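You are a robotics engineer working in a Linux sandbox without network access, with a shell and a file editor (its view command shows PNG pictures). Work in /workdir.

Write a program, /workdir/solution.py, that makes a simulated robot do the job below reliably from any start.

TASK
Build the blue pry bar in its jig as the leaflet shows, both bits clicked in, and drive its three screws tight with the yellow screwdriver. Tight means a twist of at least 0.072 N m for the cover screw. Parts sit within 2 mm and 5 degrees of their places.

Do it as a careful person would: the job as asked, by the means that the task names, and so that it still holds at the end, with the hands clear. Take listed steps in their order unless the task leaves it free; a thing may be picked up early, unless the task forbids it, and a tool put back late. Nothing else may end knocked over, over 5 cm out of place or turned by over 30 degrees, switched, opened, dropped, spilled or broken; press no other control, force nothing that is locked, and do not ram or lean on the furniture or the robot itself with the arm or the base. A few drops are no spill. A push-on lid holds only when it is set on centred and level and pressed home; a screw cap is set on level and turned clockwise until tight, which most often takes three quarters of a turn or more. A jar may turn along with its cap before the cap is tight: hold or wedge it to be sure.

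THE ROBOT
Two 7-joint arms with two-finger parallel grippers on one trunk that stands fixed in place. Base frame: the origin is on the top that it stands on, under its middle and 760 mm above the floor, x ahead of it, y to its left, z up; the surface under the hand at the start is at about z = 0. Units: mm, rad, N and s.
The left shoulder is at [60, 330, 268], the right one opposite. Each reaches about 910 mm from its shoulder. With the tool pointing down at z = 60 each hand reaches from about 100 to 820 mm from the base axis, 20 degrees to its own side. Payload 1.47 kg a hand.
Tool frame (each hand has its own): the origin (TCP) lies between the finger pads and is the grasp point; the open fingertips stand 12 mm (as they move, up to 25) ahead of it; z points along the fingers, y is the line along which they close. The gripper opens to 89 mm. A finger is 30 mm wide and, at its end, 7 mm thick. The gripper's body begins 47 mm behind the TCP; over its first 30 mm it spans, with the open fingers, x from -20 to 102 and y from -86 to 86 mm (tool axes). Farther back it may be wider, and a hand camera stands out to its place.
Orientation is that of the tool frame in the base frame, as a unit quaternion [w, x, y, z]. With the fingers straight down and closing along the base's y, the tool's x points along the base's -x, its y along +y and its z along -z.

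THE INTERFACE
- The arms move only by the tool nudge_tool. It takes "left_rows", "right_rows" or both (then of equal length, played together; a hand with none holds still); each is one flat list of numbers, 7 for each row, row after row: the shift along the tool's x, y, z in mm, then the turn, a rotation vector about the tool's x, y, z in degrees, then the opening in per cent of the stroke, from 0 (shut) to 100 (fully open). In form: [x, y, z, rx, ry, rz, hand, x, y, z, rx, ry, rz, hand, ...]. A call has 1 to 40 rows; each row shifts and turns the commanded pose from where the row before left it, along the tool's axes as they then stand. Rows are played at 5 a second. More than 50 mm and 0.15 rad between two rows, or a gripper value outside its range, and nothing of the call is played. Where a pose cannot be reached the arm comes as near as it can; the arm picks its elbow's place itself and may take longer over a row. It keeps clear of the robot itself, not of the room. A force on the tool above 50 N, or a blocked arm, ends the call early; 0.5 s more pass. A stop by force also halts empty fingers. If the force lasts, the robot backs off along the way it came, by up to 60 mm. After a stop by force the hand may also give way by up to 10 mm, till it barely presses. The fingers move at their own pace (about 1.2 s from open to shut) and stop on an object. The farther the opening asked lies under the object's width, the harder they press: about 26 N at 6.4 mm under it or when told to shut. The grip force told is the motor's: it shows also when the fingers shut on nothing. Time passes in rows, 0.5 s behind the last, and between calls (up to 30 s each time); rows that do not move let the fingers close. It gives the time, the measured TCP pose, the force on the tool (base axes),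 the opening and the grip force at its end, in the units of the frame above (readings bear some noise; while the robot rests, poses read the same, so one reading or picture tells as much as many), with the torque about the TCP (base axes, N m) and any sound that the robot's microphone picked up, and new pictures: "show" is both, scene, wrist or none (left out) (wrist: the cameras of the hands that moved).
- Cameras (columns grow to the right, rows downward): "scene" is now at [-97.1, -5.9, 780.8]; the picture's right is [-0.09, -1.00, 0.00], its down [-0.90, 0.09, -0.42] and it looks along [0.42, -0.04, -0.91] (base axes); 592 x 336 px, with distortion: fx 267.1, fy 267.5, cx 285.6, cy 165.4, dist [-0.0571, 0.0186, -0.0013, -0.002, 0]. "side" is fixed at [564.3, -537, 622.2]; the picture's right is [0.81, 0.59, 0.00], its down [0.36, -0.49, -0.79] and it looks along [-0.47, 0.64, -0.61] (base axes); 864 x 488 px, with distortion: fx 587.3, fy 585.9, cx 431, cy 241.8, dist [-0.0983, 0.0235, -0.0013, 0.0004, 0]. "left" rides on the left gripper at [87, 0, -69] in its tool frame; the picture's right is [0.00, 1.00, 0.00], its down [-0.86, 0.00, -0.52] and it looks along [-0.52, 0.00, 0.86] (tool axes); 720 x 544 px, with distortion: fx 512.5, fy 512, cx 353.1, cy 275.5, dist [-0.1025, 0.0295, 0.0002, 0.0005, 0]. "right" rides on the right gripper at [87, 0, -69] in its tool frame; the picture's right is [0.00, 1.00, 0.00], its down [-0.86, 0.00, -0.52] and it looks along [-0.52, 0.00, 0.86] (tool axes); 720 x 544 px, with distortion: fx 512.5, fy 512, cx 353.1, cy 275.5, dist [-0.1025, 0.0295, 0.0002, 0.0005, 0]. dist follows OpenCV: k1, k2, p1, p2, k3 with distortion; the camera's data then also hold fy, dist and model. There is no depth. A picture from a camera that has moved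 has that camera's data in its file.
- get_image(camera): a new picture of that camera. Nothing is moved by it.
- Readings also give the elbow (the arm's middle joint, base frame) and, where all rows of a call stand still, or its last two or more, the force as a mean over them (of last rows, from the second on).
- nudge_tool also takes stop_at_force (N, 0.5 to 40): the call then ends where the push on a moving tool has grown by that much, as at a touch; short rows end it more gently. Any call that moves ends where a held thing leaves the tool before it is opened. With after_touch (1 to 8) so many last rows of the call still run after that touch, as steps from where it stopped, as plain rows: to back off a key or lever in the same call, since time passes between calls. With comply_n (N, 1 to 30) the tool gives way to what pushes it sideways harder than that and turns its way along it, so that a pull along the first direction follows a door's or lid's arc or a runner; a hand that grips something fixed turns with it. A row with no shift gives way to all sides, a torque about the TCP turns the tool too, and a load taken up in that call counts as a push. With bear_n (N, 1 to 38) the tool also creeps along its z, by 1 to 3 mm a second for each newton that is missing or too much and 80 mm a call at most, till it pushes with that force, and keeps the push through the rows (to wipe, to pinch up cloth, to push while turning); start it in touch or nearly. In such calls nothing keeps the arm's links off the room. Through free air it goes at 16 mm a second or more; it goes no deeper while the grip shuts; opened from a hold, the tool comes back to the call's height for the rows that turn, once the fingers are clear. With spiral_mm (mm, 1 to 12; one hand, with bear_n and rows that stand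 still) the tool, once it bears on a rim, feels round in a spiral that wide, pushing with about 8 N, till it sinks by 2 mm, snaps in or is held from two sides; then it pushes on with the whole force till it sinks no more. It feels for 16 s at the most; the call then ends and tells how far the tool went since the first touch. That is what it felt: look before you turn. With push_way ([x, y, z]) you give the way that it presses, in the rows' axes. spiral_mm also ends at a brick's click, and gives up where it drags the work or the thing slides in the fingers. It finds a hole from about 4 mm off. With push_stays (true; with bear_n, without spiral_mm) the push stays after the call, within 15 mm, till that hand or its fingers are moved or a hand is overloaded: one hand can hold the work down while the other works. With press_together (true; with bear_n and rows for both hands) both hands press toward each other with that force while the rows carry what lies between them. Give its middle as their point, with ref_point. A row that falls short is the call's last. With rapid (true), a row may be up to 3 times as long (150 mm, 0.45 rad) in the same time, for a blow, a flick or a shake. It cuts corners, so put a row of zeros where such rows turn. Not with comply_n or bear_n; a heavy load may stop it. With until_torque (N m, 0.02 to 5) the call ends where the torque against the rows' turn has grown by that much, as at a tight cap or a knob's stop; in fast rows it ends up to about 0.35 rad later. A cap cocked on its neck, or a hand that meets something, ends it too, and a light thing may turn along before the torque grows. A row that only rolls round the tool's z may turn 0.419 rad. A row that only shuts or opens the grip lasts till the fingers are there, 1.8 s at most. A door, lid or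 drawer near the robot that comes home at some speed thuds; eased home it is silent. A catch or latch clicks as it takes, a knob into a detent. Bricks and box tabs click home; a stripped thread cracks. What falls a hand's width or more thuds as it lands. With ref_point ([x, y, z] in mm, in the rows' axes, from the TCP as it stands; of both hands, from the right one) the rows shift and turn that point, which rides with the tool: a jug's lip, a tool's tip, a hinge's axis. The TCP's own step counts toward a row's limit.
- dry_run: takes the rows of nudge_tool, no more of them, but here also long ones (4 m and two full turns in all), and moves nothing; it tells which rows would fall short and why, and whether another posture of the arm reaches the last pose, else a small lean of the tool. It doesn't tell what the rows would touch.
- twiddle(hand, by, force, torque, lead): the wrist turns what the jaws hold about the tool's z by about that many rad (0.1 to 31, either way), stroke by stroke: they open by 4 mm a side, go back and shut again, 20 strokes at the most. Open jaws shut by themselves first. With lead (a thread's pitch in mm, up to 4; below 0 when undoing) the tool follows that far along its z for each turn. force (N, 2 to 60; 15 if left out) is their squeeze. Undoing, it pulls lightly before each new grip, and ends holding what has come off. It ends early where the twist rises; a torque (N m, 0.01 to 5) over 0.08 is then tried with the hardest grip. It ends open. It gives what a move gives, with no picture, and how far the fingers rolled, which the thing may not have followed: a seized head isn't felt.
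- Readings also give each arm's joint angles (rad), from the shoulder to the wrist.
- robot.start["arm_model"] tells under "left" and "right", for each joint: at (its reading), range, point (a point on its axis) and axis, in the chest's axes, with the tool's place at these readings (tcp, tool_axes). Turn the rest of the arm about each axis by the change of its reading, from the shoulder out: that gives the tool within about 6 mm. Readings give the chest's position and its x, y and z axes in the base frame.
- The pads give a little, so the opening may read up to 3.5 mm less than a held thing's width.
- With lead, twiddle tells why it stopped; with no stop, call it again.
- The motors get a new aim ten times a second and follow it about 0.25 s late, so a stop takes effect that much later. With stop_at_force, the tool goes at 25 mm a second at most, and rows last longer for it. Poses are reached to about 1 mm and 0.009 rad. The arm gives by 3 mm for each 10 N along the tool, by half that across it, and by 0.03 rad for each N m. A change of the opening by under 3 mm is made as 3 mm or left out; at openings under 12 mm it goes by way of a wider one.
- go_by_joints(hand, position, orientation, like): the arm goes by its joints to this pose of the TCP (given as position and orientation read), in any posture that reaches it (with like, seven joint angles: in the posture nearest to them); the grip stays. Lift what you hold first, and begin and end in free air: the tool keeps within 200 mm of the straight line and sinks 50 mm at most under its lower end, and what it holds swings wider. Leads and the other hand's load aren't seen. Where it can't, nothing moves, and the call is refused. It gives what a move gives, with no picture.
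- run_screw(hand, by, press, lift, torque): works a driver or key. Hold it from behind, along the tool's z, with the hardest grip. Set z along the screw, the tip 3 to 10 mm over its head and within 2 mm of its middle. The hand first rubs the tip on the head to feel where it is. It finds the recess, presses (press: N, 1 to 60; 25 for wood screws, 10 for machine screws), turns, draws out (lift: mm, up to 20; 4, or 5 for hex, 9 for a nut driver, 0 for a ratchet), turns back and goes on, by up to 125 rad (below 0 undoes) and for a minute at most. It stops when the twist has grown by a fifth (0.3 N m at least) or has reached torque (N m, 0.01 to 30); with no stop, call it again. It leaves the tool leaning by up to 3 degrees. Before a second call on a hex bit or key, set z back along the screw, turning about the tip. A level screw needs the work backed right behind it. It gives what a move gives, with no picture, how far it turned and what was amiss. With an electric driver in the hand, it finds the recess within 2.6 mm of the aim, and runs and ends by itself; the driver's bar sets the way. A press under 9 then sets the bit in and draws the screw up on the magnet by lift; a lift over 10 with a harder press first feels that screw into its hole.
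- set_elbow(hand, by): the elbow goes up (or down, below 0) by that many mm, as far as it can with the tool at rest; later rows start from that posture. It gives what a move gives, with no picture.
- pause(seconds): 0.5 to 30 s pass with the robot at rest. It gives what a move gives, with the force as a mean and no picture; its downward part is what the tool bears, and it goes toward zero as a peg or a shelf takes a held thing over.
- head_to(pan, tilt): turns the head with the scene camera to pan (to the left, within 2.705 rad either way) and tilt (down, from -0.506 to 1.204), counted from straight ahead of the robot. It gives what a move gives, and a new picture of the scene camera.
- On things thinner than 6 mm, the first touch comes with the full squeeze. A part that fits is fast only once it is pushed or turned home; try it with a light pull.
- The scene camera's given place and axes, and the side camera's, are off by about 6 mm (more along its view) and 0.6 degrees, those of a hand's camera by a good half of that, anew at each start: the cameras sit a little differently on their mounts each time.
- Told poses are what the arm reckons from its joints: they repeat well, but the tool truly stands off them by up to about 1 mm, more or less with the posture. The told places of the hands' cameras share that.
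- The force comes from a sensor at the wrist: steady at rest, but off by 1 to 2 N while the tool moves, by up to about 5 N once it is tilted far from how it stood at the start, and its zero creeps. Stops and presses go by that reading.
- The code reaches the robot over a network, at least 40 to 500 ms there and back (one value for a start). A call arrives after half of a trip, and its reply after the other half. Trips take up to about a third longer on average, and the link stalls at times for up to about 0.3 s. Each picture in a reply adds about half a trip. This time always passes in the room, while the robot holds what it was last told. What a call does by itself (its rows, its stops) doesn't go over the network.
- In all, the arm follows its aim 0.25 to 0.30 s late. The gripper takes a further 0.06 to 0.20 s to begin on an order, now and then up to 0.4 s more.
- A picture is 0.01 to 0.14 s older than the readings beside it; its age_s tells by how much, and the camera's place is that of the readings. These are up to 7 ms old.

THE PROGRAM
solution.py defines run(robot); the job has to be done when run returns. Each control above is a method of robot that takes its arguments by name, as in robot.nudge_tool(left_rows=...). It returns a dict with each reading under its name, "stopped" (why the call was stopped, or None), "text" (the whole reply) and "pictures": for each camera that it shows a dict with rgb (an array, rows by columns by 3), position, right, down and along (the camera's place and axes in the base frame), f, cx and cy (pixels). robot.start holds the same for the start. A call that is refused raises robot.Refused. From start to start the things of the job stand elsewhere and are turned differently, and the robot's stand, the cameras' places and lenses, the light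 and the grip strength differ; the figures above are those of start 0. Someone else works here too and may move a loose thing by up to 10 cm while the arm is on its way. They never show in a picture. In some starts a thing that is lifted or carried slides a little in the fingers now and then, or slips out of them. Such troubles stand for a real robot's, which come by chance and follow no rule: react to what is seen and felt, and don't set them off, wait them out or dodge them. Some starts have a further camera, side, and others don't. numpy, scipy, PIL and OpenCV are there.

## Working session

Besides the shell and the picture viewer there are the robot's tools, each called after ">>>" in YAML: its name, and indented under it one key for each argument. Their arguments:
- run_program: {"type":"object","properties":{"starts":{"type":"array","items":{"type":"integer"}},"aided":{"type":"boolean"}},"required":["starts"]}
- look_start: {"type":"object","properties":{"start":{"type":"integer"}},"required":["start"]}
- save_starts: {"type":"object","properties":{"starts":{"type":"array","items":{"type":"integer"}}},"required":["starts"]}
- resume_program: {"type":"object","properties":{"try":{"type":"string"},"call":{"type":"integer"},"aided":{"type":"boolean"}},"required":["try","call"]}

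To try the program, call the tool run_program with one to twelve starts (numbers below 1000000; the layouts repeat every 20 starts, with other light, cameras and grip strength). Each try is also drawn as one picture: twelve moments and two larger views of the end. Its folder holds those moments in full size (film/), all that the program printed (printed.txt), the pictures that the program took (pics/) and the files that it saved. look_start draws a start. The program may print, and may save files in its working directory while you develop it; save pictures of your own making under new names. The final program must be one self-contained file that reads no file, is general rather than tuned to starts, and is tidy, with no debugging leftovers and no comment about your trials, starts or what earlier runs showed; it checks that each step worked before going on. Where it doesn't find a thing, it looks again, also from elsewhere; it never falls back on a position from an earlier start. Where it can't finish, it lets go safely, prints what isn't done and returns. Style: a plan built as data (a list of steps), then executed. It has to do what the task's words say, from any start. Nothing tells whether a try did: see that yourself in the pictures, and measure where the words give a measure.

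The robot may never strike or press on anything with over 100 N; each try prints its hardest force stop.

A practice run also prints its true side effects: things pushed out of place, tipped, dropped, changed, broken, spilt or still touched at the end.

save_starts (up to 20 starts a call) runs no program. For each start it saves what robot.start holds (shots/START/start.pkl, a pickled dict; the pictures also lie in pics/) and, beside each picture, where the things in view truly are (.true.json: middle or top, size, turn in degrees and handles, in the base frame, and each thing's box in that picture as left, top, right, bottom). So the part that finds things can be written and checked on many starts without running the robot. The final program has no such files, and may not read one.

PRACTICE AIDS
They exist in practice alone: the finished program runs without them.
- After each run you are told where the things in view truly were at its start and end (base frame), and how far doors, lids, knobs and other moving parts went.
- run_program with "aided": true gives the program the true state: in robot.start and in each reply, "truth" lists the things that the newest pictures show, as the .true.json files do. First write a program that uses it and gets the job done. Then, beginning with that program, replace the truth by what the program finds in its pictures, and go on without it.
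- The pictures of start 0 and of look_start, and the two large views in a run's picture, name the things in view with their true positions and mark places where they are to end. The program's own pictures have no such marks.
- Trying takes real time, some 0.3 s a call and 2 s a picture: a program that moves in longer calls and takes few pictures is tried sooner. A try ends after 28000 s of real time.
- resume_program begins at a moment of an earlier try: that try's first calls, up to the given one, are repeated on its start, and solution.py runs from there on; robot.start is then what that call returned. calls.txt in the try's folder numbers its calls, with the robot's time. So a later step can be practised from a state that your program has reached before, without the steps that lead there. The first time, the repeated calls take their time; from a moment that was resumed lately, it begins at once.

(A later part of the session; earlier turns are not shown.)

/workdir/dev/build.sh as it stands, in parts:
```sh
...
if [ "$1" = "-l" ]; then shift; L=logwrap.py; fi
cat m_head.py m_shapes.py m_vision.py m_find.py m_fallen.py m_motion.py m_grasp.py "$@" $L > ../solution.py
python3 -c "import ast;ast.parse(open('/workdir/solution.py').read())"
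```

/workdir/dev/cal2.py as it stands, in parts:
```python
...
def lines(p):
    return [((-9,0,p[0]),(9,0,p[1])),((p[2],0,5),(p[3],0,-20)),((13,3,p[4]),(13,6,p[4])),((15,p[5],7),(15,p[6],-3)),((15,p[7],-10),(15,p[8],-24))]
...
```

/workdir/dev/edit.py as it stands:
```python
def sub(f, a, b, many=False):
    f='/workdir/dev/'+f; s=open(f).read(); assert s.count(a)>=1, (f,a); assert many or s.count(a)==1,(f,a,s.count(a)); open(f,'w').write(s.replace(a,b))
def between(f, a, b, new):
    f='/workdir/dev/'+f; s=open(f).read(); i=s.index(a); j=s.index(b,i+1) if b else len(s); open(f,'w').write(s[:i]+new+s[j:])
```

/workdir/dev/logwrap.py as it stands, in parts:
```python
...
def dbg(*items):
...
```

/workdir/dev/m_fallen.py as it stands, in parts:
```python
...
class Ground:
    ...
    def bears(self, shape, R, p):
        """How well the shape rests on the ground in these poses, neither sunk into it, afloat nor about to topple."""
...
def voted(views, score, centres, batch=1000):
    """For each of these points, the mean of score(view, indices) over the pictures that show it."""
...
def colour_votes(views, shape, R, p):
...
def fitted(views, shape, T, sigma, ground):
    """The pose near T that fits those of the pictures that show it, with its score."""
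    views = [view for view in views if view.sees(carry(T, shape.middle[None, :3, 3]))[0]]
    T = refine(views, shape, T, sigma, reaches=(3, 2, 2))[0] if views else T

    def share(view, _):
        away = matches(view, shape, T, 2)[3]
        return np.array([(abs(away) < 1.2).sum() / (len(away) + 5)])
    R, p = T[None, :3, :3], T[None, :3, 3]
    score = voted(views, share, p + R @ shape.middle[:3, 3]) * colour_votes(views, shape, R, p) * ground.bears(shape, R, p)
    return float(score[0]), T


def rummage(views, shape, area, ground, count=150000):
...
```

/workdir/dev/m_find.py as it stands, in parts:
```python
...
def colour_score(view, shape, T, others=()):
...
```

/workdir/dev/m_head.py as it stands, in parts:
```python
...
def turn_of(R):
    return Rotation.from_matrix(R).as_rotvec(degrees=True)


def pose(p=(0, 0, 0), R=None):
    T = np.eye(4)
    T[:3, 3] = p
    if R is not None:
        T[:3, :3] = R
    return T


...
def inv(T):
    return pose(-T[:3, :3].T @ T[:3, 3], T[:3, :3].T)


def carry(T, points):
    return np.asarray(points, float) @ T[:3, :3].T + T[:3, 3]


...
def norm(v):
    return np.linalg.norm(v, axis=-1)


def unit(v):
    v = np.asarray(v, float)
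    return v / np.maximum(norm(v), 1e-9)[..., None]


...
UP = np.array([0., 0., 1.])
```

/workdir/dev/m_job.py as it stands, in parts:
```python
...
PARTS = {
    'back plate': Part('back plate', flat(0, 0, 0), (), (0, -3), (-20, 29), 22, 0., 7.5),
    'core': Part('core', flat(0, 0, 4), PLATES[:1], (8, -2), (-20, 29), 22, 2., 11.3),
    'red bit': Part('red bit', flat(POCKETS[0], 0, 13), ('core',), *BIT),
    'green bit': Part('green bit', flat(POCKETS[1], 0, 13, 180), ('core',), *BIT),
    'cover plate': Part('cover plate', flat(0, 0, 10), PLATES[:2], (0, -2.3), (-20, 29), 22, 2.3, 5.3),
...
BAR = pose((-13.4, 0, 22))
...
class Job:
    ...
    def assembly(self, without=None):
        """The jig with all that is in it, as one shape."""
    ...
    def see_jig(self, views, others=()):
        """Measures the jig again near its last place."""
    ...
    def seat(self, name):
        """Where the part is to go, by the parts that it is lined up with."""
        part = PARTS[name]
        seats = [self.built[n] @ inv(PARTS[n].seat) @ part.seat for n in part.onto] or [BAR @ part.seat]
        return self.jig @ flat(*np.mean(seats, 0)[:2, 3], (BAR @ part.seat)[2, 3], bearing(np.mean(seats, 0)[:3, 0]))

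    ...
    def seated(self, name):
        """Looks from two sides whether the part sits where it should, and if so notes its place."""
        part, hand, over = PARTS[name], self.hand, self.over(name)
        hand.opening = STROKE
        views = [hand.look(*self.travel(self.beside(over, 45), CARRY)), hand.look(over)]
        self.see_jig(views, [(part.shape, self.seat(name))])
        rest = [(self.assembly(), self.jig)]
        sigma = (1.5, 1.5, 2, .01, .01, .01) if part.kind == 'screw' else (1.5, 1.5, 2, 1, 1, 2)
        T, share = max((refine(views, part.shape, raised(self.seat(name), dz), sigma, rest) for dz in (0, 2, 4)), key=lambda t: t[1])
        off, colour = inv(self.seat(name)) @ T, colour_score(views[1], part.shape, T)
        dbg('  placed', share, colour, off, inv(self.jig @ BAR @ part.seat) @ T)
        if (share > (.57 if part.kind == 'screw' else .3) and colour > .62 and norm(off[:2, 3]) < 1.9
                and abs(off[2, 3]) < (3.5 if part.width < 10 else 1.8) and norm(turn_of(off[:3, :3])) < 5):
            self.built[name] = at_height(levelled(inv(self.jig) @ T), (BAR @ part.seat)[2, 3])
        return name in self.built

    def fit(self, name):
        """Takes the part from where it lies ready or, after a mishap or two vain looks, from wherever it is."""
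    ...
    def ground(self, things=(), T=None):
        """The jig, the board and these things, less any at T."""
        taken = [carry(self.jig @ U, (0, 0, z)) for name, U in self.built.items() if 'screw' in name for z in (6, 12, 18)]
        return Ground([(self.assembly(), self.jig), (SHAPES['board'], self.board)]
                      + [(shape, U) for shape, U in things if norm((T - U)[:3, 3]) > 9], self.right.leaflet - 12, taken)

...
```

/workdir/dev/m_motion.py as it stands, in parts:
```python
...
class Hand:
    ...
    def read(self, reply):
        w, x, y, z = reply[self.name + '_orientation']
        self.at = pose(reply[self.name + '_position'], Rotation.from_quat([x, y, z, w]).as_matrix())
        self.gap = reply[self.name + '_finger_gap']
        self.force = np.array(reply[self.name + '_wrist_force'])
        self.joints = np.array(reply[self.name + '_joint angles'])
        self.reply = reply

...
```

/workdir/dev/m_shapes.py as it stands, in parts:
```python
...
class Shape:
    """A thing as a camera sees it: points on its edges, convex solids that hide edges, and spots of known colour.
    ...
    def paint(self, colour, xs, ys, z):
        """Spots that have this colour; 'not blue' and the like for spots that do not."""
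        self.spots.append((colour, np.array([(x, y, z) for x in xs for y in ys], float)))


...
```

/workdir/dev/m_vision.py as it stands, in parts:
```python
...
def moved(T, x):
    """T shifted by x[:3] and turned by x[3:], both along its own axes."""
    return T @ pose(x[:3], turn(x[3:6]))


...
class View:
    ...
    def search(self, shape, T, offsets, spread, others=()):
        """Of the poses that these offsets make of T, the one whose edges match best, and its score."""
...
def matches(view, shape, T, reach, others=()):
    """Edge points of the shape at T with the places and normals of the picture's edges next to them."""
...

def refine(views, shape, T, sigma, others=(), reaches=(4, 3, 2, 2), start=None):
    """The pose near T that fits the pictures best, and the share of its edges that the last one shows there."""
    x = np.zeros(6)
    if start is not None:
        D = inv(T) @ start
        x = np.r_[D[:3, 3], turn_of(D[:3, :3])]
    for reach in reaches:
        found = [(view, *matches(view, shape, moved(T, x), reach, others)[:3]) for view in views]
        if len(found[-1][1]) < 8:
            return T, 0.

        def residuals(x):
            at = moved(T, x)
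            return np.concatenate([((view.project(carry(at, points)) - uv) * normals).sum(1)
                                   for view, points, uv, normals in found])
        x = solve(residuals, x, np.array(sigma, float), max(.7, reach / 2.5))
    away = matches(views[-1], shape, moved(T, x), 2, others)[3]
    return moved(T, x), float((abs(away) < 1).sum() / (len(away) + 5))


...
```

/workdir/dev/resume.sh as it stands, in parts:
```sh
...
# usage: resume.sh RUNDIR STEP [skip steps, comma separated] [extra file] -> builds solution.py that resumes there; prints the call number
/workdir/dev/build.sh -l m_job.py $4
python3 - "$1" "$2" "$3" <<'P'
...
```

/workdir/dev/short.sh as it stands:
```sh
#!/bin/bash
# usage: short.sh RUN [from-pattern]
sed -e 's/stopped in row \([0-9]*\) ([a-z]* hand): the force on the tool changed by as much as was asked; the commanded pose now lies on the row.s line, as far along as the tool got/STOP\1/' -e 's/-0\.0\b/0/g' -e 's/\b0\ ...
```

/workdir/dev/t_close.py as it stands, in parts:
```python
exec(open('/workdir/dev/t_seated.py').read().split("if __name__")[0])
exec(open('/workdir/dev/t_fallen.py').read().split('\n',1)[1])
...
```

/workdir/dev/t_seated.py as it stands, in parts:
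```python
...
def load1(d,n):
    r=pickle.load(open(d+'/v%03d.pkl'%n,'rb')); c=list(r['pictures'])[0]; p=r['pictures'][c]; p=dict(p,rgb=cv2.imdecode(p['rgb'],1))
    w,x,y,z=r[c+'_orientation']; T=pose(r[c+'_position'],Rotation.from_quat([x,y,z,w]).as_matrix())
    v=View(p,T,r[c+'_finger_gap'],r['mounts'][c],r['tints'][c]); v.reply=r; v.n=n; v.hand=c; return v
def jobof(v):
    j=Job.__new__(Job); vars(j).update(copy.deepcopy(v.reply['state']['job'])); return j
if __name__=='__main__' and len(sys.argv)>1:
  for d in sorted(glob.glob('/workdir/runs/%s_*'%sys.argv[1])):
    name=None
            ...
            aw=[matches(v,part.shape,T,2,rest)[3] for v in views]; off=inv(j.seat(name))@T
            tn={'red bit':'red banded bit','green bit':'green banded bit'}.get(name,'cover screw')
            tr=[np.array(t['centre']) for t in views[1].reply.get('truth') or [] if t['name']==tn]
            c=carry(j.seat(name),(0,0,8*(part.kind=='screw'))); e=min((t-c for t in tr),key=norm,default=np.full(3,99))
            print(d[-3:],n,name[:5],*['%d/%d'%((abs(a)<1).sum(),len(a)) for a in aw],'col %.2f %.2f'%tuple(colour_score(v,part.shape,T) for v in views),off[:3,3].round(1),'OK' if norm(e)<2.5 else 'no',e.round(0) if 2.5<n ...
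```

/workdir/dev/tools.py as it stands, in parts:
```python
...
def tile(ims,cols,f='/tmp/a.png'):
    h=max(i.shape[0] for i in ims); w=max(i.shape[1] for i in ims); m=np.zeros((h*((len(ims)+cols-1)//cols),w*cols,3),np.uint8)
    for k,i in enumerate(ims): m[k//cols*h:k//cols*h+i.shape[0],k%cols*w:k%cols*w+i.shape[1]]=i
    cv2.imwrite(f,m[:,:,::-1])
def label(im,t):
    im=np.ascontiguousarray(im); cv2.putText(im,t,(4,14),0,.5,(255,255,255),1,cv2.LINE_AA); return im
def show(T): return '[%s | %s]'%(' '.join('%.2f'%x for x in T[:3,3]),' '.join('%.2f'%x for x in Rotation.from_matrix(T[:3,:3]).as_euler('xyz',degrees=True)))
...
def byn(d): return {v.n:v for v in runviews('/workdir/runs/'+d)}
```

```bash
cd /workdir; grep -n -A22 "^def screw\|^def head\|^def board" dev/m_shapes.py | head -90; grep -n "TUBES" dev/m_shapes.py
```

```text
176:def screw(whole):
177-    """Its origin is the end of its shank; z runs to its head."""
178-    s = Shape()
179-    s.lathe([(11, 4.45), (14.2, 4.45), (15.3, 4.15), (16, 3.65)], marks=(16,), step=1.)
180-    s.circle(0, 0, 16, 2.7, 24)
181-    if whole:
182-        s.lathe([(0, 2.), (.7, 2.4), (11, 2.4)], step=.6)
183-        s.paint('grey', [-2.4, 2.4], [-2.4, 2.4], 16)
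184-    return s
185-
186-
187-def jig():
188-    """Its origin is on the bench under its middle; x runs the way its arrow points."""
189-    s = Shape()
190-    s.outline(box(-109.7, 109.7, -32.8, 32.8), 16, step=3.)
191-    s.outline(box(-92.7, 65.8, -7.85, 7.85), 22.2, mark=True)
192-    s.outline([(84.2, -8.05), (102.2, 0), (84.2, 8.05)], 16, mark=True, step=1.5)
193-    s.prism(box(-110, 110, -33, 33), 0, 16)
194-    s.prism(box(-92.7, 65.8, -7.85, 7.85), 16, 22)
195-    for x, y, top, r in [(x, y, 29.3, 1.4) for x, y in (*box(-75.9, 40.1, -14.5, 14.5), (-96.4, 0))] + [(69.5, 0, 25.6, 1.8)]:
196-        s.lathe([(16, 3), (top - 3.5, 3), (top, r)], pose((x, y, 0)), sides=12, marks=(top,), step=3.)
197-    s.paint('yellow', [88, 92], [-2.5, 0, 2.5], 16)
198-    s.paint('not yellow', [88, 96], [-12, 12], 16)
--
203:def board():
204-    """Its origin is on the bench under its middle; x runs along the row of small parts, toward the screws' tubes."""
205-    s = Shape()
206-    s.outline(box(-115, 115, -85, 85), 8, step=4.)
207-    s.prism(box(-115, 115, -85, 85), 0, 8)
208-    rests = [(x, y, 4, 15, 19) for x in (-66, 54) for y in (-21, 21, 63)]
209-    for x, y, dx, dy, top in rests + [(-75, -63, 29, 4, 16), (-22, -63, 8.5, 3, 16), (11.5, -63, 8.5, 3, 16)]:
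210-        s.outline(box(x - dx, x + dx, y - dy, y + dy), 16, step=3.)
211-        s.prism(box(x - dx, x + dx, y - dy, y + dy), 8, 16)
212-        for side in (-1, 1) if top > 16 else ():
213-            s.prism(box(x - dx, x + dx, y + 12 * side, y + dy * side), 16, top)
214-    for tube in TUBES:
215-        s.lathe([(8, 4), (22, 4)], pose(tube), sides=12, marks=(22,), step=3.)
216-    s.paint('wood', np.arange(-108, 109, 36), [-78, -44, 0, 80], 8)
217-    s.paint('not wood', np.arange(-108, 109, 36), [-94, 94], 8)
218-    s.paint('not wood', [-124, 124], np.arange(-75, 76, 30), 8)
219-    return s
220-
221-
222:def screwdriver():
223-    """Its origin is the middle of its butt; x runs to its tip. The handle is a rounded square."""
224-    s = Shape()
225-    s.lathe([(104, 2.8), (200, 2.8), (DRIVER_LENGTH, .5)], ALONG_X, sides=16)
226-    a = np.arange(24) * np.pi / 12
227-    section = 1 - .037 * np.cos(a) + .022 * np.sin(a) + .035 * np.cos(2 * a) - .044 * np.cos(4 * a) + .023 * np.sin(4 * a)
228-    handle = [(0, 3.7), (1.2, 9.4), (3.8, 13.3), (8.6, 16.3), (17.4, 16.3), (41, 16.1), (54, 16), (66.2, 14.7),
229-              (78.5, 12.2), (85.2, 12.4), (94.2, 13.3), (99.2, 12.3), (102, 10), (102.9, 3.1)]
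230-    s.lathe(handle, ALONG_X, marks=(17.4, 78.5), step=3., section=section)
231-    s.paint('yellow', [7, 13, 85, 92, 99], [-7, 0, 7], 10)
232-    s.paint('not yellow', [25, 40, 55, 70, 112], [-7, 7], 10)
233-    return s
234-
235-
236-def driver_tip():
237-    """The outline of the screwdriver's end for the hand that holds it; its origin is the point, its axes the tool's."""
238-    s = Shape()
239-    for side in (-1, 1):
240-        s.line((0, 2.9 * side, -24), (0, 2.9 * side, -5), (1, 0, 0), (1, 0, 0), step=1.5)
241-        s.line((-1, 2.5 * side, 0), (-.5, .9 * side, 0), (1, 0, 0), (1, 0, 0), step=.2)
242-    return s
243-
244-
83:TUBES = [(x, -63, 0) for x in (44, 72, 100)]
214:    for tube in TUBES:
```

```bash
cd /workdir; cat > dev/t_weight.py <<'E'
import re,glob,numpy as np,collections
out=collections.defaultdict(list)
for d in sorted(glob.glob('/workdir/runs/03[0-9]_*')):
    try: t=open(d+'/replies.txt').read(); dbg=open(d+'/dbg.txt').read().split('\n')
    except: continue
    blocks={int(m.group(1)):m.group(0) for m in re.finditer(r'^#(\d+) .*?(?=^#\d|\Z)',t,re.S|re.M)}
    name=None
    for l in dbg:
        m=re.search(r"== step \d+ \('(.*)',\)",l)
        if m: name=m.group(1)
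        if ' gripped ' in l:
            n=int(l.split()[0][1:]); side='left' if 'left_rows' in blocks[n] else 'right'
            if n+1 not in blocks: continue
            F=lambda k:np.array(eval(re.search(side+r'_wrist_force: (.*)',blocks[k]).group(1)))
            Q=lambda k:np.array(eval(re.search(side+r'_wrist_torque: (.*)',blocks[k]).group(1)))
            gap=float(l.split()[3])
            if gap<1: continue
            k=n-2
            while 'stop_at_force' in blocks[k].split('\n')[0] or ' 2 rows' in blocks[k].split('\n')[0]: k-=1
            out['driver' if gap>26 else name].append((d[-3:],n,gap,round((F(n+1)-F(k))[2],1),round(np.linalg.norm(Q(n+1)-Q(k)),2)))
for k,v in out.items():
    print(k,len(v),'dFz',collections.Counter(x[3] for x in v).most_common(12),'maxQ',max(x[4] for x in v))
    if 'screw' in k: print('   gaps',collections.Counter(x[2] for x in v), [x for x in v if x[3]<-.5])
E
python3 dev/t_weight.py | sed 's/np.float64//g'
```

```text
right 32 dFz [((-0.1), 5), ((-0.3), 4), ((0.0), 3), ((0.1), 3), ((-0.5), 2), ((-0.9), 2), ((-3.1), 1), ((-0.2), 1), ((0.3), 1), ((-1.0), 1), ((-1.3), 1), ((-0.6), 1)] maxQ 0.12
back plate 29 dFz [((-0.8), 7), ((-0.9), 6), ((-1.0), 5), ((-1.2), 3), ((-0.6), 3), ((-1.1), 2), ((-0.3), 2), ((-0.7), 1)] maxQ 0.11
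core 24 dFz [((-1.8), 5), ((-1.9), 5), ((-1.5), 3), ((-2.1), 2), ((-1.7), 2), ((-1.6), 2), ((-1.4), 2), ((-1.2), 1), ((-2.5), 1), ((-1.3), 1)] maxQ 0.13
red bit 26 dFz [((-0.1), 5), ((0.0), 4), ((-0.3), 4), ((0.2), 3), ((-0.4), 3), ((-0.2), 3), ((0.1), 2), ((-0.6), 1), ((-0.5), 1)] maxQ 0.09
green bit 21 dFz [((0.0), 7), ((-0.1), 3), ((-0.2), 2), ((-0.5), 2), ((-0.4), 2), ((0.2), 2), ((-0.3), 1), ((-0.6), 1), ((0.1), 1)] maxQ 0.12
cover plate 20 dFz [((-0.4), 9), ((-0.5), 4), ((-0.3), 2), ((-0.7), 2), ((-0.6), 2), ((-0.2), 1)] maxQ 0.09
clip 20 dFz [((-0.1), 7), ((-0.4), 4), ((-0.2), 4), ((0.1), 2), ((-0.3), 1), ((-0.6), 1), ((0.0), 1)] maxQ 0.07
rear screw 27 dFz [((-0.2), 6), ((0.0), 6), ((-0.4), 3), ((-0.1), 2), ((-0.5), 2), ((0.2), 2), ((0.5), 1), ((0.1), 1), ((0.4), 1), ((0.3), 1), ((-0.6), 1), ((-0.7), 1)] maxQ 0.11
   gaps Counter({8.8: 13, 8.9: 4, 3.9: 3, 3.6: 2, 8.7: 2, 4.0: 1, 3.1: 1, 10.4: 1}) [('410', 392, 8.8, (-0.6), (0.07)), ('414', 140, 8.8, (-0.7), (0.03))]
middle screw 15 dFz [((-0.4), 4), ((-0.1), 4), ((-0.3), 2), ((0.0), 2), ((-0.8), 1), ((-0.2), 1), ((-0.6), 1)] maxQ 0.07
   gaps Counter({8.8: 10, 8.9: 2, 8.7: 2, 4.1: 1}) [('137', 210, 8.8, (-0.8), (0.07)), ('415', 172, 8.7, (-0.6), (0.03))]
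driver 12 dFz [((-1.1), 4), ((-0.5), 2), ((-0.9), 1), ((-1.2), 1), ((-1.0), 1), ((-0.4), 1), ((-0.6), 1), ((-1.4), 1)] maxQ 0.11
front screw 14 dFz [((-0.3), 3), ((-0.1), 3), ((0.1), 2), ((-0.6), 1), ((0.2), 1), ((0.0), 1), ((-1.5), 1), ((0.3), 1), ((-0.7), 1)] maxQ 0.09
   gaps Counter({8.8: 7, 9.2: 2, 8.9: 2, 8.7: 2, 8.0: 1}) [('127', 185, 8.8, (-0.6), (0.08)), ('414', 192, 8.0, (-1.5), (0.02)), ('419', 287, 8.7, (-0.7), (0.01))]
```

```bash
cd /workdir; cat > dev/t_seated2.py <<'E'
src=open('/workdir/dev/t_seated.py').read(); exec(src[:src.index("if __name__")])
for d in sorted(sum((glob.glob('/workdir/runs/%s_*'%p) for p in sys.argv[1:]),[])):
    name=None
    for l in open(d+'/dbg.txt'):
        m=re.search(r"== step \d+ \('(.*)',\)",l)
        if m: name=m.group(1)
        if ' placed ' in l and name in PARTS and PARTS[name].kind=='screw':
            n=int(l.split()[0][1:]); views=[load1(d,n-1),load1(d,n)]
            if not views[1].reply.get('state'): continue
            j=jobof(views[1]); part=PARTS[name]
            try: j.see_jig(views,[(part.shape,j.seat(name))])
            except Trouble: continue
            rest=[(j.assembly(),j.jig)]; seat=j.seat(name)
            sigma=(1.5,1.5,2,.01,.01,.01)
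            sight=views[1].camera[:3,3]-carry(seat,(0,0,16)); sight/=sight[2]
            fits=[]
            for s in [UP*z for z in (0,2,4,6,8)]+[sight*z for z in (2,4,6,8,10)]:
                T=refine(views,part.shape,pose(s)@seat,sigma,rest)[0]
                sh=[(abs(a)<1).sum()/(len(a)+5) for a in (matches(v,part.shape,T,2,rest)[3] for v in views)]
                fits.append((np.mean(sh),sh,T))
            p,sh,T=max(fits,key=lambda f:f[0]); off=inv(seat)@T
            def col(r):
                S=Shape(); S.paint('grey',[-r,r],[-r,r],16); return [colour_score(v,S,T) for v in views]
            tr=[np.array(t['centre']) for t in views[1].reply.get('truth') or [] if t['name']=='cover screw']
            c=carry(seat,(0,0,8)); e=min((t-c for t in tr),key=norm,default=None)
            print(d[-3:],n,name[:3],'%.2f %.2f'%tuple(sh),'c %.2f %.2f'%tuple(col(2.4)),'%.2f %.2f'%tuple(col(1.8)),off[:3,3].round(1),'' if e is None else 'OK' if norm(e)<2.5 else 'no',flush=True)
E
OMP_NUM_THREADS=1 timeout 550 python3 -u dev/t_seated2.py 033 036 037 | awk '{k=$1" "$3; if ($4<.3 && $5<.3 && seen[k]++>1) next; print}'
```

```text
132 209 rea 0.33 0.27 c 0.10 0.28 0.10 0.41 [ 0.2 -0.1  8.4] no
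132 229 rea 0.80 0.86 c 1.00 1.00 0.95 1.00 [0.4 0.  1. ] OK
132 256 mid 0.18 0.24 c 0.10 0.10 0.10 0.10 [ 0.2 -0.2  8. ] no
132 286 mid 0.24 0.27 c 0.10 0.10 0.10 0.10 [ 0.2 -0.1  8.1] no
132 435 mid 0.69 0.85 c 1.00 1.00 0.84 1.00 [-0.3  0.2 -0.5] OK
132 459 fro 0.58 0.76 c 0.72 1.00 0.79 0.87 [ 0.2  0.4 -0.3] OK
133 258 rea 0.67 0.79 c 1.00 1.00 0.77 0.75 [-0.2  0.4  1.3] OK
133 275 mid 0.79 0.84 c 1.00 1.00 0.89 1.00 [-0.2  0.4 -0.3] OK
133 292 fro 0.16 0.25 c 0.10 0.10 0.10 0.10 [ 0.2 -0.   8.2] no
133 312 fro 0.18 0.23 c 0.10 0.10 0.10 0.10 [-0.1 -0.2  8. ] no
134 202 rea 0.17 0.25 c 0.10 0.10 0.10 0.10 [ 0.3 -0.3  8. ] no
134 224 rea 0.19 0.25 c 0.10 0.10 0.10 0.10 [ 0.1 -0.4  8.3] no
134 422 rea 0.62 0.78 c 0.93 1.00 1.00 1.00 [ 0.2 -0.1  0.6] OK
134 441 mid 0.66 0.79 c 1.00 1.00 1.00 1.00 [-0.1  0.1 -0.8] OK
134 479 fro 0.20 0.20 c 0.10 0.10 0.10 0.10 [-0.5 -0.   2.6] no
134 502 fro 0.24 0.18 c 0.10 0.10 0.10 0.10 [-0.   0.2  1.9] no
137 205 rea 0.56 0.84 c 1.00 1.00 0.87 1.00 [ 0.5 -0.1  1.2] OK
137 222 mid 0.52 0.47 c 1.00 0.69 0.94 1.00 [-2.4  0.1  4.9] no
137 242 fro 0.75 0.80 c 0.84 1.00 0.97 1.00 [ 0.3  0.3 -0.1] OK
402 256 rea 0.69 0.82 c 1.00 1.00 1.00 1.00 [-0.  -0.1  0.3] 
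402 276 mid 0.76 0.82 c 1.00 1.00 0.97 1.00 [-0.2  0.2 -0. ] 
402 290 fro 0.67 0.81 c 1.00 1.00 1.00 1.00 [-0.1 -0.1 -0. ] 
404 201 rea 0.51 0.84 c 1.00 1.00 1.00 0.94 [0.2 0.1 0.8] 
404 221 mid 0.78 0.81 c 1.00 1.00 1.00 1.00 [ 0.7  0.2 -0.1] 
404 235 fro 0.40 0.74 c 1.00 1.00 0.84 0.78 [-0.2  0.1  0. ] 
412 197 rea 0.68 0.80 c 1.00 1.00 1.00 1.00 [0.2 0.  1.5] 
412 220 mid 0.71 0.80 c 1.00 1.00 1.00 1.00 [-0.3 -0.1 -0.5] 
412 237 fro 0.63 0.46 c 1.00 1.00 0.95 0.92 [-0.3  0.3 -0.1] 
412 246 fro 0.69 0.81 c 0.88 1.00 0.98 1.00 [-0.3  0.2  0.4] 
414 149 rea 0.58 0.80 c 1.00 1.00 0.98 0.94 [0.5 0.1 0.7] 
414 163 mid 0.51 0.75 c 0.72 1.00 0.98 0.98 [-0.4 -0.1  0.9] 
414 180 fro 0.24 0.19 c 0.10 0.10 0.10 0.10 [-0.   0.1  1.9] 
414 204 fro 0.23 0.19 c 0.10 0.10 0.10 0.10 [-0.  -0.2  1.9] 
415 167 rea 0.64 0.88 c 1.00 1.00 0.90 1.00 [-0.  -0.3  0.5] 
415 181 mid 0.78 0.84 c 1.00 1.00 1.00 1.00 [-0.4  0.  -0.2] 
415 201 fro 0.64 0.80 c 0.91 1.00 1.00 1.00 [0.4 0.2 0.3] 
418 161 rea 0.72 0.89 c 0.99 1.00 0.93 0.76 [-0.3  0.1  1.4] 
418 175 mid 0.84 0.80 c 1.00 1.00 0.89 0.81 [-0.   0.  -0.5] 
418 192 fro 0.60 0.53 c 0.54 0.48 0.70 1.00 [ 0.  -0.2  0.5] 
418 201 fro 0.68 0.71 c 0.51 0.54 0.66 1.00 [-0.2 -0.2  0.9] 
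418 232 fro 0.64 0.61 c 0.61 0.64 0.75 0.91 [-0.9 -0.1  1.9] 
418 263 fro 0.60 0.59 c 0.58 0.55 0.82 1.00 [-0.  -0.2  0.5] 
418 294 fro 0.65 0.61 c 0.67 0.55 0.98 0.99 [-0.2 -0.2  0.6] 
418 325 fro 0.62 0.61 c 0.66 0.58 0.95 1.00 [ 0.1 -0.2  0.2] 
418 356 fro 0.65 0.56 c 0.58 0.55 0.86 1.00 [-0.1 -0.2  0.6] 
418 387 fro 0.59 0.61 c 0.68 0.51 0.84 1.00 [-0.  -0.1  0.4] 
419 250 rea 0.87 0.82 c 1.00 1.00 0.99 0.93 [-0.   0.2  0.3] 
419 282 mid 0.91 0.79 c 1.00 1.00 1.00 0.83 [-0.4  0.5 -1.2] 
419 296 fro 0.86 0.68 c 1.00 1.00 1.00 0.78 [-0.4  0.  -0.5] 
```

```bash
cd /workdir; cat > /tmp/e.py <<'E'
exec(open('/workdir/dev/edit.py').read())
sub('m_shapes.py',"s.paint('grey', [-2.4, 2.4], [-2.4, 2.4], 16)","s.paint('grey', [-1.8, 1.8], [-1.8, 1.8], 16)")
sub('m_vision.py','''    away = matches(views[-1], shape, moved(T, x), 2, others)[3]
    return moved(T, x), float((abs(away) < 1).sum() / (len(away) + 5))
''','''    return moved(T, x), shown(views[-1:], shape, moved(T, x), others)
''')
sub('m_vision.py','''def refine(views''','''def shown(views, shape, T, others=(), within=1.):
    """The share of the shape's edges that these pictures show at T, to within so many pixels."""
    aways = [matches(view, shape, T, 2, others)[3] for view in views]
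    return float(np.mean([(abs(away) < within).sum() / (len(away) + 5) for away in aways]))


def refine(views''')
sub('m_fallen.py','''
    def share(view, _):
        away = matches(view, shape, T, 2)[3]
        return np.array([(abs(away) < 1.2).sum() / (len(away) + 5)])
    R, p = T[None, :3, :3], T[None, :3, 3]
    score = voted(views, share, p + R @ shape.middle[:3, 3]) * colour_votes(views, shape, R, p) * ground.bears(shape, R, p)
    return float(score[0]), T
''','''    R, p = T[None, :3, :3], T[None, :3, 3]
    share = voted(views, lambda view, _: np.array([shown([view], shape, T, within=1.2)]), p + R @ shape.middle[:3, 3])
    return float((share * colour_votes(views, shape, R, p) * ground.bears(shape, R, p))[0]), T
''')
between('m_job.py','''        self.see_jig(views, [(part.shape, self.seat(name))])
        rest =''','''            self.built[name] = at_height''','''        self.see_jig(views, [(part.shape, self.seat(name))])
        seat, rest = self.seat(name), [(self.assembly(), self.jig)]
        sigma = (1.5, 1.5, 2, .01, .01, .01) if part.kind == 'screw' else (1.5, 1.5, 2, 1, 1, 2)
        lifts = np.outer(range(0, 9, 2), UP), np.outer(range(2, 12, 2), unit((views[1].camera - seat)[:3, 3]))
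        fits = [refine(views, part.shape, pose(lift) @ seat, sigma, rest)[0] for lift in np.vstack(lifts)]
        share, T = max(((shown(views, part.shape, T, rest), T) for T in fits), key=lambda fit: fit[0])
        off, colour = inv(seat) @ T, max(colour_score(view, part.shape, T) for view in views)
        dbg('  placed', share, colour, off, inv(self.jig @ BAR @ part.seat) @ T)
        if (share > (.4 if part.kind == 'screw' else .3) and colour > .6 and norm(off[:2, 3]) < 1.9
                and abs(off[2, 3]) < (3.5 if part.width < 10 else 1.8) and norm(turn_of(off[:3, :3])) < 5):
''')
E
python3 /tmp/e.py; cat > dev/t_seated3.py <<'E'
src=open('/workdir/dev/t_seated.py').read(); exec(src[:src.index("if __name__")])
out=[]
def dbg(*a): out.append(a)
class H:
    def look(s,*a): return s.views.pop(0)
for d in sorted(sum((glob.glob('/workdir/runs/%s_*'%p) for p in sys.argv[1:]),[])):
    name=None; lines=open(d+'/dbg.txt').read().split('\n'); row=[]
    for i,l in enumerate(lines):
        m=re.search(r"== step \d+ \('(.*)',\)",l)
        if m: name=m.group(1)
        if ' placed ' in l and name in PARTS and PARTS[name].kind!='screw':
            n=int(l.split()[0][1:]); views=[load1(d,n-1),load1(d,n)]
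            if not views[1].reply.get('state'): continue
            j=jobof(views[1]); j.hand=H(); j.hand.views=list(views); j.over=lambda n:0; j.beside=lambda *a:0; j.travel=lambda *a:[]
            try: ok=j.seated(name)
            except Trouble: continue
            old='== step' in lines[i+1]; a=out[-1]
            row.append('%s %.2f/%.2f z%.1f%s'%(name[:2],a[1],a[2],a[3][2,3],('' if ok else ' no') if ok==old else ' CHANGED #%d %s (%s)'%(n,show(a[3]),l[10:60])))
    print(d[-3:],' | '.join(row),flush=True)
E
OMP_NUM_THREADS=1 timeout 570 python3 -u dev/t_seated3.py 037 > /tmp/s1.txt 2>&1 &
OMP_NUM_THREADS=1 timeout 570 python3 -u dev/t_seated3.py 033 036 > /tmp/s2.txt 2>&1; wait; cat /tmp/s1.txt /tmp/s2.txt
```

```text
402 ba 0.88/0.98 z0.0 | co 0.88/1.00 z0.1 | re 0.74/1.00 z0.8 | gr 0.78/1.00 z0.9 | co 0.73/0.27 z-3.2 no | co 0.95/0.97 z-0.4 | cl 0.73/1.00 z-0.4
404 ba 0.82/0.98 z0.0 | co 0.85/1.00 z-0.1 | re 0.53/1.00 z2.9 CHANGED #98 [2.26 0.23 2.86 | 0.07 -0.00 -0.82] (ed 0.52 1.00 [0.6 -0.2 -0.2|0.1 -0.0 1.1] [0.0 -0.) | gr 0.53/1.00 z-0.6 | co 0.90/0.97 z-0.4 | cl 0.64/1.00 z0.3
410 ba 0.10/0.19 z5.4 no | ba 0.10/0.19 z8.8 no | ba 0.90/0.98 z-0.5 | co 0.73/0.98 z1.2 | re 0.67/1.00 z1.3 | gr 0.59/1.00 z0.8 | co 0.83/0.97 z0.1 | cl 0.64/1.00 z0.6
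412 ba 0.88/0.98 z0.1 | co 0.85/1.00 z0.4 | re 0.76/1.00 z1.3 | gr 0.71/1.00 z1.2 | co 0.79/0.97 z0.4 | cl 0.72/1.00 z0.1
414 ba 0.85/0.98 z-0.9 | co 0.82/1.00 z-0.5 | re 0.53/0.99 z-0.1 | gr 0.73/1.00 z-0.3 | co 0.88/0.97 z-0.7 | cl 0.63/1.00 z-0.2
415 ba 0.87/0.98 z-0.3 | co 0.87/0.98 z-0.3 | re 0.56/1.00 z2.2 | gr 0.47/1.00 z1.7 | co 0.93/1.00 z-0.3 | cl 0.71/1.00 z0.3
418 ba 0.86/0.98 z-0.3 | co 0.87/1.00 z0.6 | re 0.59/0.99 z2.6 CHANGED #69 [-2.59 -0.14 2.55 | -0.05 0.03 -0.04] (ed 0.64 0.98 [-0.4 -0.2 0.3|-0.1 0.1 0.2] [-0.8 -0) | gr 0.71/1.00 z0.4 | co 0.83/0.97 z-0.3 | cl 0.68/1.00 z-0.3
419 ba 0.80/0.98 z-0.1 | co 0.79/0.98 z-0.6 | re 0.73/1.00 z0.6 | gr 0.64/1.00 z0.4 | co 0.87/0.96 z3.0 no | co 0.79/0.97 z3.8 CHANGED #123 [-1.87 -0.11 3.80 | -0.33 1.64 0.48] (ced 0.58 0.82 [-0.0 -0.1 0.6|-0.0 0.3 0.3] [-0.2 -) | cl 0.63/1.00 z0.3
132 ba 0.87/0.98 z0.0 | co 0.83/1.00 z-0.2 | re 0.69/1.00 z1.5 | gr 0.60/1.00 z1.3 | co 0.87/0.97 z-0.3 | cl 0.18/0.15 z-0.9 no | cl 0.62/1.00 z0.6
133 ba 0.10/0.19 z5.4 no | ba 0.86/0.98 z-0.5 | co 0.25/0.14 z4.2 no | co 0.83/1.00 z-0.3 | re 0.29/0.38 z-0.3 no | re 0.29/0.38 z0.5 no | re 0.33/0.83 z1.5 CHANGED #153 [0.83 -0.17 1.48 | 0.05 -0.00 1.02] (ced 0.30 0.53 [-0.3 -0.0 2.1|0.0 -0.0 0.2] [-0.4 -) | re 0.35/0.81 z0.0 CHANGED #162 [0.27 -0.53 0.01 | 0.02 0.07 0.19] (ced 0.38 1.00 [0.8 -0.2 3.9|0.0 -0.0 -0.1] [0.7 -0) | re 0.48/1.00 z0.2 | gr 0.72/1.00 z1.0 | co 0.86/0.97 z-0.8 | cl 0.65/1.00 z0.1
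134 ba 0.83/0.98 z-0.5 | co 0.83/1.00 z-0.6 | re 0.51/1.00 z1.4 | gr 0.19/0.38 z-0.6 no | gr 0.45/1.00 z0.2 | co 0.86/0.97 z-0.8 | cl 0.61/1.00 z0.4
135 ba 0.87/0.98 z-0.5 | co 0.25/0.19 z7.1 no | co 0.23/0.12 z6.0 no | co 0.25/0.13 z6.6 no | co 0.23/0.12 z5.7 no | co 0.23/0.12 z5.0 no | co 0.22/0.12 z5.1 no | co 0.22/0.13 z3.9 no
136 ba 0.09/0.19 z3.7 no | ba 0.09/0.19 z3.7 no | ba 0.10/0.19 z3.0 no
137 ba 0.10/0.21 z4.0 no | ba 0.88/1.00 z-0.5 | co 0.80/1.00 z-0.4 | re 0.36/0.95 z1.2 CHANGED #83 [-1.76 0.19 1.17 | 0.03 0.07 -0.21] (ed 0.30 0.56 [-0.0 0.1 2.9|-0.0 0.2 0.2] [-0.0 0.2) | re 0.34/0.95 z1.4 CHANGED #92 [-1.84 0.22 1.40 | 0.03 0.16 0.08] (ed 0.29 0.55 [0.2 0.2 2.6|0.0 0.1 0.5] [0.2 0.3 2.) | re 0.49/1.00 z-0.7 | gr 0.75/1.00 z0.4 | co 0.91/0.97 z-0.8 | cl 0.74/1.00 z-0.3
113 
```

```bash
cd /workdir; cat > /tmp/e.py <<'E'
exec(open('/workdir/dev/edit.py').read())
between('m_job.py','''        lifts = np.outer(range(0, 9, 2), UP)''','''        dbg('  placed\'''','''        sight = unit((views[1].camera - seat)[:3, 3])
        lifts = [d * UP for d in (0, 2, 4)] + [d * way for way in (UP, sight) for d in (3, 6, 9) if 'bit' not in name]
        fits = [refine(views, part.shape, pose(lift) @ seat, sigma, rest)[0] for lift in lifts]
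        share, T = max(((shown(views[('bit' in name):], part.shape, T, rest), T) for T in fits), key=lambda fit: fit[0])
        off, colour = inv(seat) @ T, colour_score(views[1], part.shape, T)
''')
E
python3 /tmp/e.py; sed -i "s/ and PARTS\[name\].kind!='screw'//" dev/t_seated3.py
OMP_NUM_THREADS=1 timeout 570 python3 -u dev/t_seated3.py 037 > /tmp/s1.txt 2>&1 &
OMP_NUM_THREADS=1 timeout 570 python3 -u dev/t_seated3.py 033 036 > /tmp/s2.txt 2>&1; wait; cat /tmp/s1.txt /tmp/s2.txt | tr '|' '\n' | grep -A1 'CHANGED\|Error' | cut -c1-100
```

```text
 fr 0.54/0.92 z-0.1 CHANGED #237 [-0.28 0.29 -0.05 
 -0.00 -0.00 -0.00] (ced 0.48 0.49 [-0.4 0.6 4.1
--
 fr 0.56/1.00 z0.5 CHANGED #192 [0.01 -0.23 0.51 
 0.00 0.00 0.00] (ced 0.53 0.48 [0.0 -0.2 0.5
--
 fr 0.69/1.00 z0.9 CHANGED #201 [-0.18 -0.23 0.86 
 0.00 0.00 -0.00] (ced 0.71 0.54 [-0.2 -0.2 0.9
--
 fr 0.61/0.91 z2.2 CHANGED #232 [-1.08 -0.16 2.21 
 0.00 0.00 0.00] (ced 0.54 0.91 [0.1 -0.1 -0.2
--
 fr 0.59/1.00 z0.5 CHANGED #263 [-0.00 -0.18 0.45 
 -0.00 0.00 -0.00] (ced 0.59 0.55 [-0.0 -0.2 0.5
--
 fr 0.63/0.99 z0.6 CHANGED #294 [-0.23 -0.16 0.58 
 -0.00 0.00 -0.00] (ced 0.61 0.55 [-0.2 -0.2 0.6
--
 fr 0.62/1.00 z0.2 CHANGED #325 [0.09 -0.19 0.17 
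 -0.00 0.00 -0.00] (ced 0.61 0.58 [0.1 -0.2 0.2
--
 fr 0.61/1.00 z0.6 CHANGED #356 [-0.11 -0.16 0.61 
 -0.00 0.00 -0.00] (ced 0.56 0.55 [-0.1 -0.2 0.6
--
 fr 0.60/1.00 z0.4 CHANGED #387 [-0.03 -0.11 0.38 
 0.00 0.00 -0.00] (ced 0.61 0.51 [-0.0 -0.1 0.4
--
 co 0.79/0.96 z3.8 CHANGED #123 [-1.87 -0.11 3.80 
 -0.33 1.64 0.48] (ced 0.58 0.82 [-0.0 -0.1 0.6
--
 mi 0.48/1.00 z5.2 CHANGED #222 [-2.53 0.18 5.25 
 0.00 -0.00 0.00] (ced 0.48 1.00 [-0.2 0.2 -0.2
```

```bash
cd /workdir; dev/short.sh 037_start419 '== step 7' 150 | sed -n '1,/== step 13/p' | grep -v '   jig\|survey\|first\|second\|rests' | cut -c1-130; cat > /tmp/v.py <<'E'
exec(open('/workdir/dev/tools.py').read())
V=byn('037_start419')
ims=[]
for n in (113,114,122,123):
    v=V[n]; ims.append(label(v.rgb.copy(),'#%d'%n))
tile(ims,2)
E
python3 /tmp/v.py
```

```text
#51 == step 7 ('red bit',) cpu 13
#51   hand right 92.59 25.43
#56   gripped 1.16 7.20 [-0.4, 0.2, -0.1] [194.0 192.8 41.7|-180.0 0.2 92.6]
#59   held 0.94 [0.6 0 0|0 0 0] 7.20
#60   hover off [0.2 -0.4 -0.9|0.2 0.1 0.2]
#61   short 0.48 [-0.4, 0.1, 0] None [-0.2 -0.8 -0.8|0.2 0.1 0.2]
#65   placed 0.80 1.00 [-0.7 0.1 0.6|-0.2 -0.1 0.1] [-0.5 -0.3 0.6|-0.2 -0.1 0.2]
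#65 == step 8 ('red bit',) cpu 18
#66   offset -0.08
#70 HEARD heard: snap
#70   press [-1.1, -0.3, 1.9] [0.1 -0.8 5.3|0 -0.1 -0.1] STOP14 True
#71 == step 9 ('green bit',) cpu 18
#71   hand right 92.84 39.43
#76   gripped -0.65 7.20 [0.1, 0.4, 0.5] [195.7 155.9 40.1|-179.9 0.1 92.9]
#79   held 0.50 [0.2 0 0|0 0 0] 7.20
#80   hover off [0.3 -0.2 0.3|0.2 0.2 -0.2]
#81   short 1.23 [-0.3, 0.2, 0.6] STOP5 [0.2 -0.5 -1.5|0.2 0.2 -0.3]
#85   placed 0.64 1.00 [0.4 -0.2 -0.2|0.2 0 0.8] [0.3 0.2 -0.2|0.2 0 0.8]
#85 == step 10 ('green bit',) cpu 25
#86   offset 0.69
#89   regrip 7.20 [0.4 -0.2 0|-0.1 0.1 -0.4]
#92   shifted -0.69 7.20 [-0.8, 0.1, -0.1]
#95   offset -0.27
#99 HEARD heard: snap
#99   press [-0.2, -0.4, 1.7] [0.1 -0.7 5.7|0.3 0.1 -0.1] STOP14 True
#100 == step 11 ('cover plate',) cpu 26
#100   hand right 93.20 35.29
#105   gripped 0.99 21.90 [-0.1, 0.3, 0] [320.3 180.6 38.3|179.9 0.1 93.1]
#108   held 0.78 [0.4 -0.1 -0.1|0 -0.5 -0.2] 21.90
#109   hover off [0.2 0.7 -0.2|0.1 0.3 -0.2]
#110   short 1.08 [-0.2, 0.5, 0.1] STOP7 [0.4 0.1 -2.9|0 0.4 -0.2]
#114   placed 0.87 0.96 [-1.4 0 2.9|-0.1 0.8 0.3] [-1.6 -0.3 2.9|-0.1 0.8 0.3]
#114 TROUBLE the cover plate is not in its seat
#121 jig 0.55 [188.2 -119.7 6.4|-0.4 0.1 154.3] 0.46 [187.1 -122.6 -2.5|0.8 -0.7 154.2]
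#123   placed 0.58 0.82 [0 -0.1 0.6|0 0.3 0.3] [-0.2 -0.5 0.6|0 0.3 0.3]
#123 == step 12 ('clip',) cpu 35
#123   hand right -86.99 8.27
#128   gripped 0.58 11.10 [0, 0.2, -0.2] [192.1 238.0 42.5|180.0 -0.2 -86.3]
#131   held 0.73 [-0.2 0.2 0|0 0.1 0.3] 11.10
#132   hover off [-0.4 0 -0.5|0.1 0.1 -0.2]
#133   short 5.58 [-0.5, 0, 0.6] STOP4 [-0.5 0.2 -5.1|0.1 0.1 -0.2]
#134   held 0.79 [0 0.1 0|0 0.1 0.2] 11.10
#135   hover off [-0.5 -0.6 0.3|0.1 0 0.1]
#136   short 5.60 [-0.5, -0.1, 0.5] STOP3 [-0.6 -0.2 -5.1|0.1 0 0.1]
#137   held 0.77 [0 0 0|0 0.1 0] 11.10
#138   hover off [-0.7 -0.7 0.4|0.1 -0.1 0.1]
#139   short 5.37 [-0.1, -0.3, 0.3] STOP3 [-0.7 -0.4 -4.9|0.1 -0.1 0.1]
#140   held 0.79 [0 0 0|0 0.1 0] 10.80
#141   hover off [-0.3 -0.1 -0.1|0 -0.2 0]
#142   short 5.56 [-0.2, 0, 0.3] STOP3 [-0.1 0.2 -5.1|0 -0.2 0]
#143   held 0.78 [0 0 0|0 0 0] 10.80
#144   hover off [0.4 -0.7 0.1|0 -0.2 -0.2]
#145   short 5.13 [-0.3, -0.4, 0.3] STOP5 [0.3 0.1 -4.6|0 -0.2 -0.2]
#146   held 0.78 [0 0 0|0 0 0] 10.80
#147   hover off [0 -0.4 -0.1|0 0 0.1]
#148   short 5.57 [-0.3, -0.2, 0.2] STOP3 [0 -0.2 -5.1|0 0 0.1]
#149   held 0.78 [0 0 0|0 0 0] 10.80
#150   hover off [0.2 -0.6 -0.1|0 0 0.1]
#151   short 4.73 [-0.1, 0, 0.3] STOP4 [0.1 0 -4.2|0 0 0.1]
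#152   held 0.78 [0 0 0|0 0 0] 10.80
#153   hover off [0.2 -0.2 -0.3|0 -0.1 0]
#154   short 4.60 [-0.4, -0.2, 0.3] STOP4 [0 0.7 -4.1|0 -0.1 0]
#154 TROUBLE the clip does not go into its seat
#164 jig 0.87 [188.2 -123.1 -2.3|2.0 -0.6 154.2] 0.79 [188.0 -122.9 -2.6|2.0 -0.6 154.1]
#164   hand right 92.89 17.83
#169   gripped 0.94 10.80 [-0.2, 0, -0.2] [193.2 237.2 43.1|-179.9 0.2 93.1]
#172   held 0.65 [0.1 0.1 0|0 0 0.1] 10.80
#173   hover off [-0.4 0.2 -0.2|0.2 0 -0.1]
#174   short 5.86 [-0.5, -0.1, 0.4] STOP3 [-0.3 -0.3 -5.4|0.2 0 -0.1]
#175   held 0.68 [-0.1 0 0|0 0 0] 10.80
#176   hover off [0.3 -0.1 0.1|0.2 0 0]
#177   short 5.96 [-0.4, 0, 0.4] STOP3 [0.2 -0.1 -5.5|0.2 0 0]
#178   held 0.68 [0.1 0 0|0 0 0] 10.80
#179   hover off [0.6 0.2 0|0.2 0 -0.1]
#180   short 5.81 [-0.3, -0.3, 0.7] STOP3 [0.5 -0.2 -5.3|0.2 0 -0.1]
#181   held 0.68 [0 0 0|0 0.1 0] 10.80
#182   hover off [-0.1 0.1 -0.5|0.2 0.1 -0.1]
#183   short 6.25 [-0.2, -0.1, 0.3] STOP3 [-0.2 -0.1 -5.7|0.2 0.1 -0.1]
#184   held 0.66 [0 0 0|0 0 0] 10.80
#185   hover off [0 0.7 0.1|0.2 0 -0.2]
#186   short 5.73 [-0.4, 0.1, 0.3] STOP4 [0 0.2 -5.2|0.2 0 -0.2]
#187   held 0.78 [-0.1 0 0|0 0 0] 10.80
#188   hover off [0 -0.2 -0.1|0.2 0.1 0.2]
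#189   short 5.85 [-0.4, 0.3, 0.1] STOP3 [-0.1 -0.4 -5.3|0.2 0.1 0.2]
#190   held 0.80 [0 0 0|0 0 0] 10.80
#191   hover off [0 0.4 0.2|0.1 0.1 -0.1]
#192   short 5.84 [-0.5, 0.1, 0] STOP3 [0.1 0 -5.3|0.1 0.1 -0.1]
#193   held 0.81 [-0.1 0 0|0 0 0] 10.80
#194   hover off [-0.3 0.2 -0.2|0.2 0.1 -0.1]
#195   short 6.02 [-0.3, 0.1, 0.2] STOP3 [-0.3 0.1 -5.5|0.2 0.1 -0.1]
#195 TROUBLE the clip does not go into its seat
#205 jig 0.75 [188.8 -122.8 3.6|0.4 -0.4 154.1] 0.55 [190.5 -118.8 -1.9|0.2 0 151.9]
#205   hand right 92.63 18.58
#210   gripped 0.39 10.80 [-0.5, -0.1, -0.1] [192.2 237.1 42.5|180.0 -0.2 93.0]
#213   held 0.70 [0.1 0 0.1|0 -0.1 0] 10.80
#214   hover off [0.1 0.3 0|0 0 0]
#215   short 5.76 [-0.5, -0.2, 0.5] STOP3 [0.2 0.1 -5.3|0 0.1 0.1]
#216   held 0.74 [0 0 0.1|0 -0.1 0] 10.80
#217   hover off [0.1 -0.1 -0.3|0.1 -0.2 0]
#218   short 6.15 [-0.3, 0, 0.6] STOP3 [0.3 -0.4 -5.6|0.1 0 -0.1]
#219   held 0.71 [0 0 0|0 0 0] 10.80
#220   hover off [0.1 0.2 -0.5|0.1 -0.2 0]
#221   short 3.23 [-0.1, -0.3, 0] STOP5 [0.2 -0.4 -2.7|0.1 -0.2 0]
#222   held 0.72 [0 0 0|0 0 0] 10.80
#223   hover off [0.2 0.1 -0.1|0.1 -0.1 -0.1]
#224   short 1.82 [-0.7, -0.3, -0.2] STOP7 [-0.1 -0.2 -1.3|0.1 -0.1 -0.1]
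#228   placed 0.68 1.00 [-0.6 -0.1 0.3|-0.1 -0.2 -0.1] [-0.7 -0.6 0.3|-0.1 -0.2 0]
#228 == step 13 note_bench cpu 76
```

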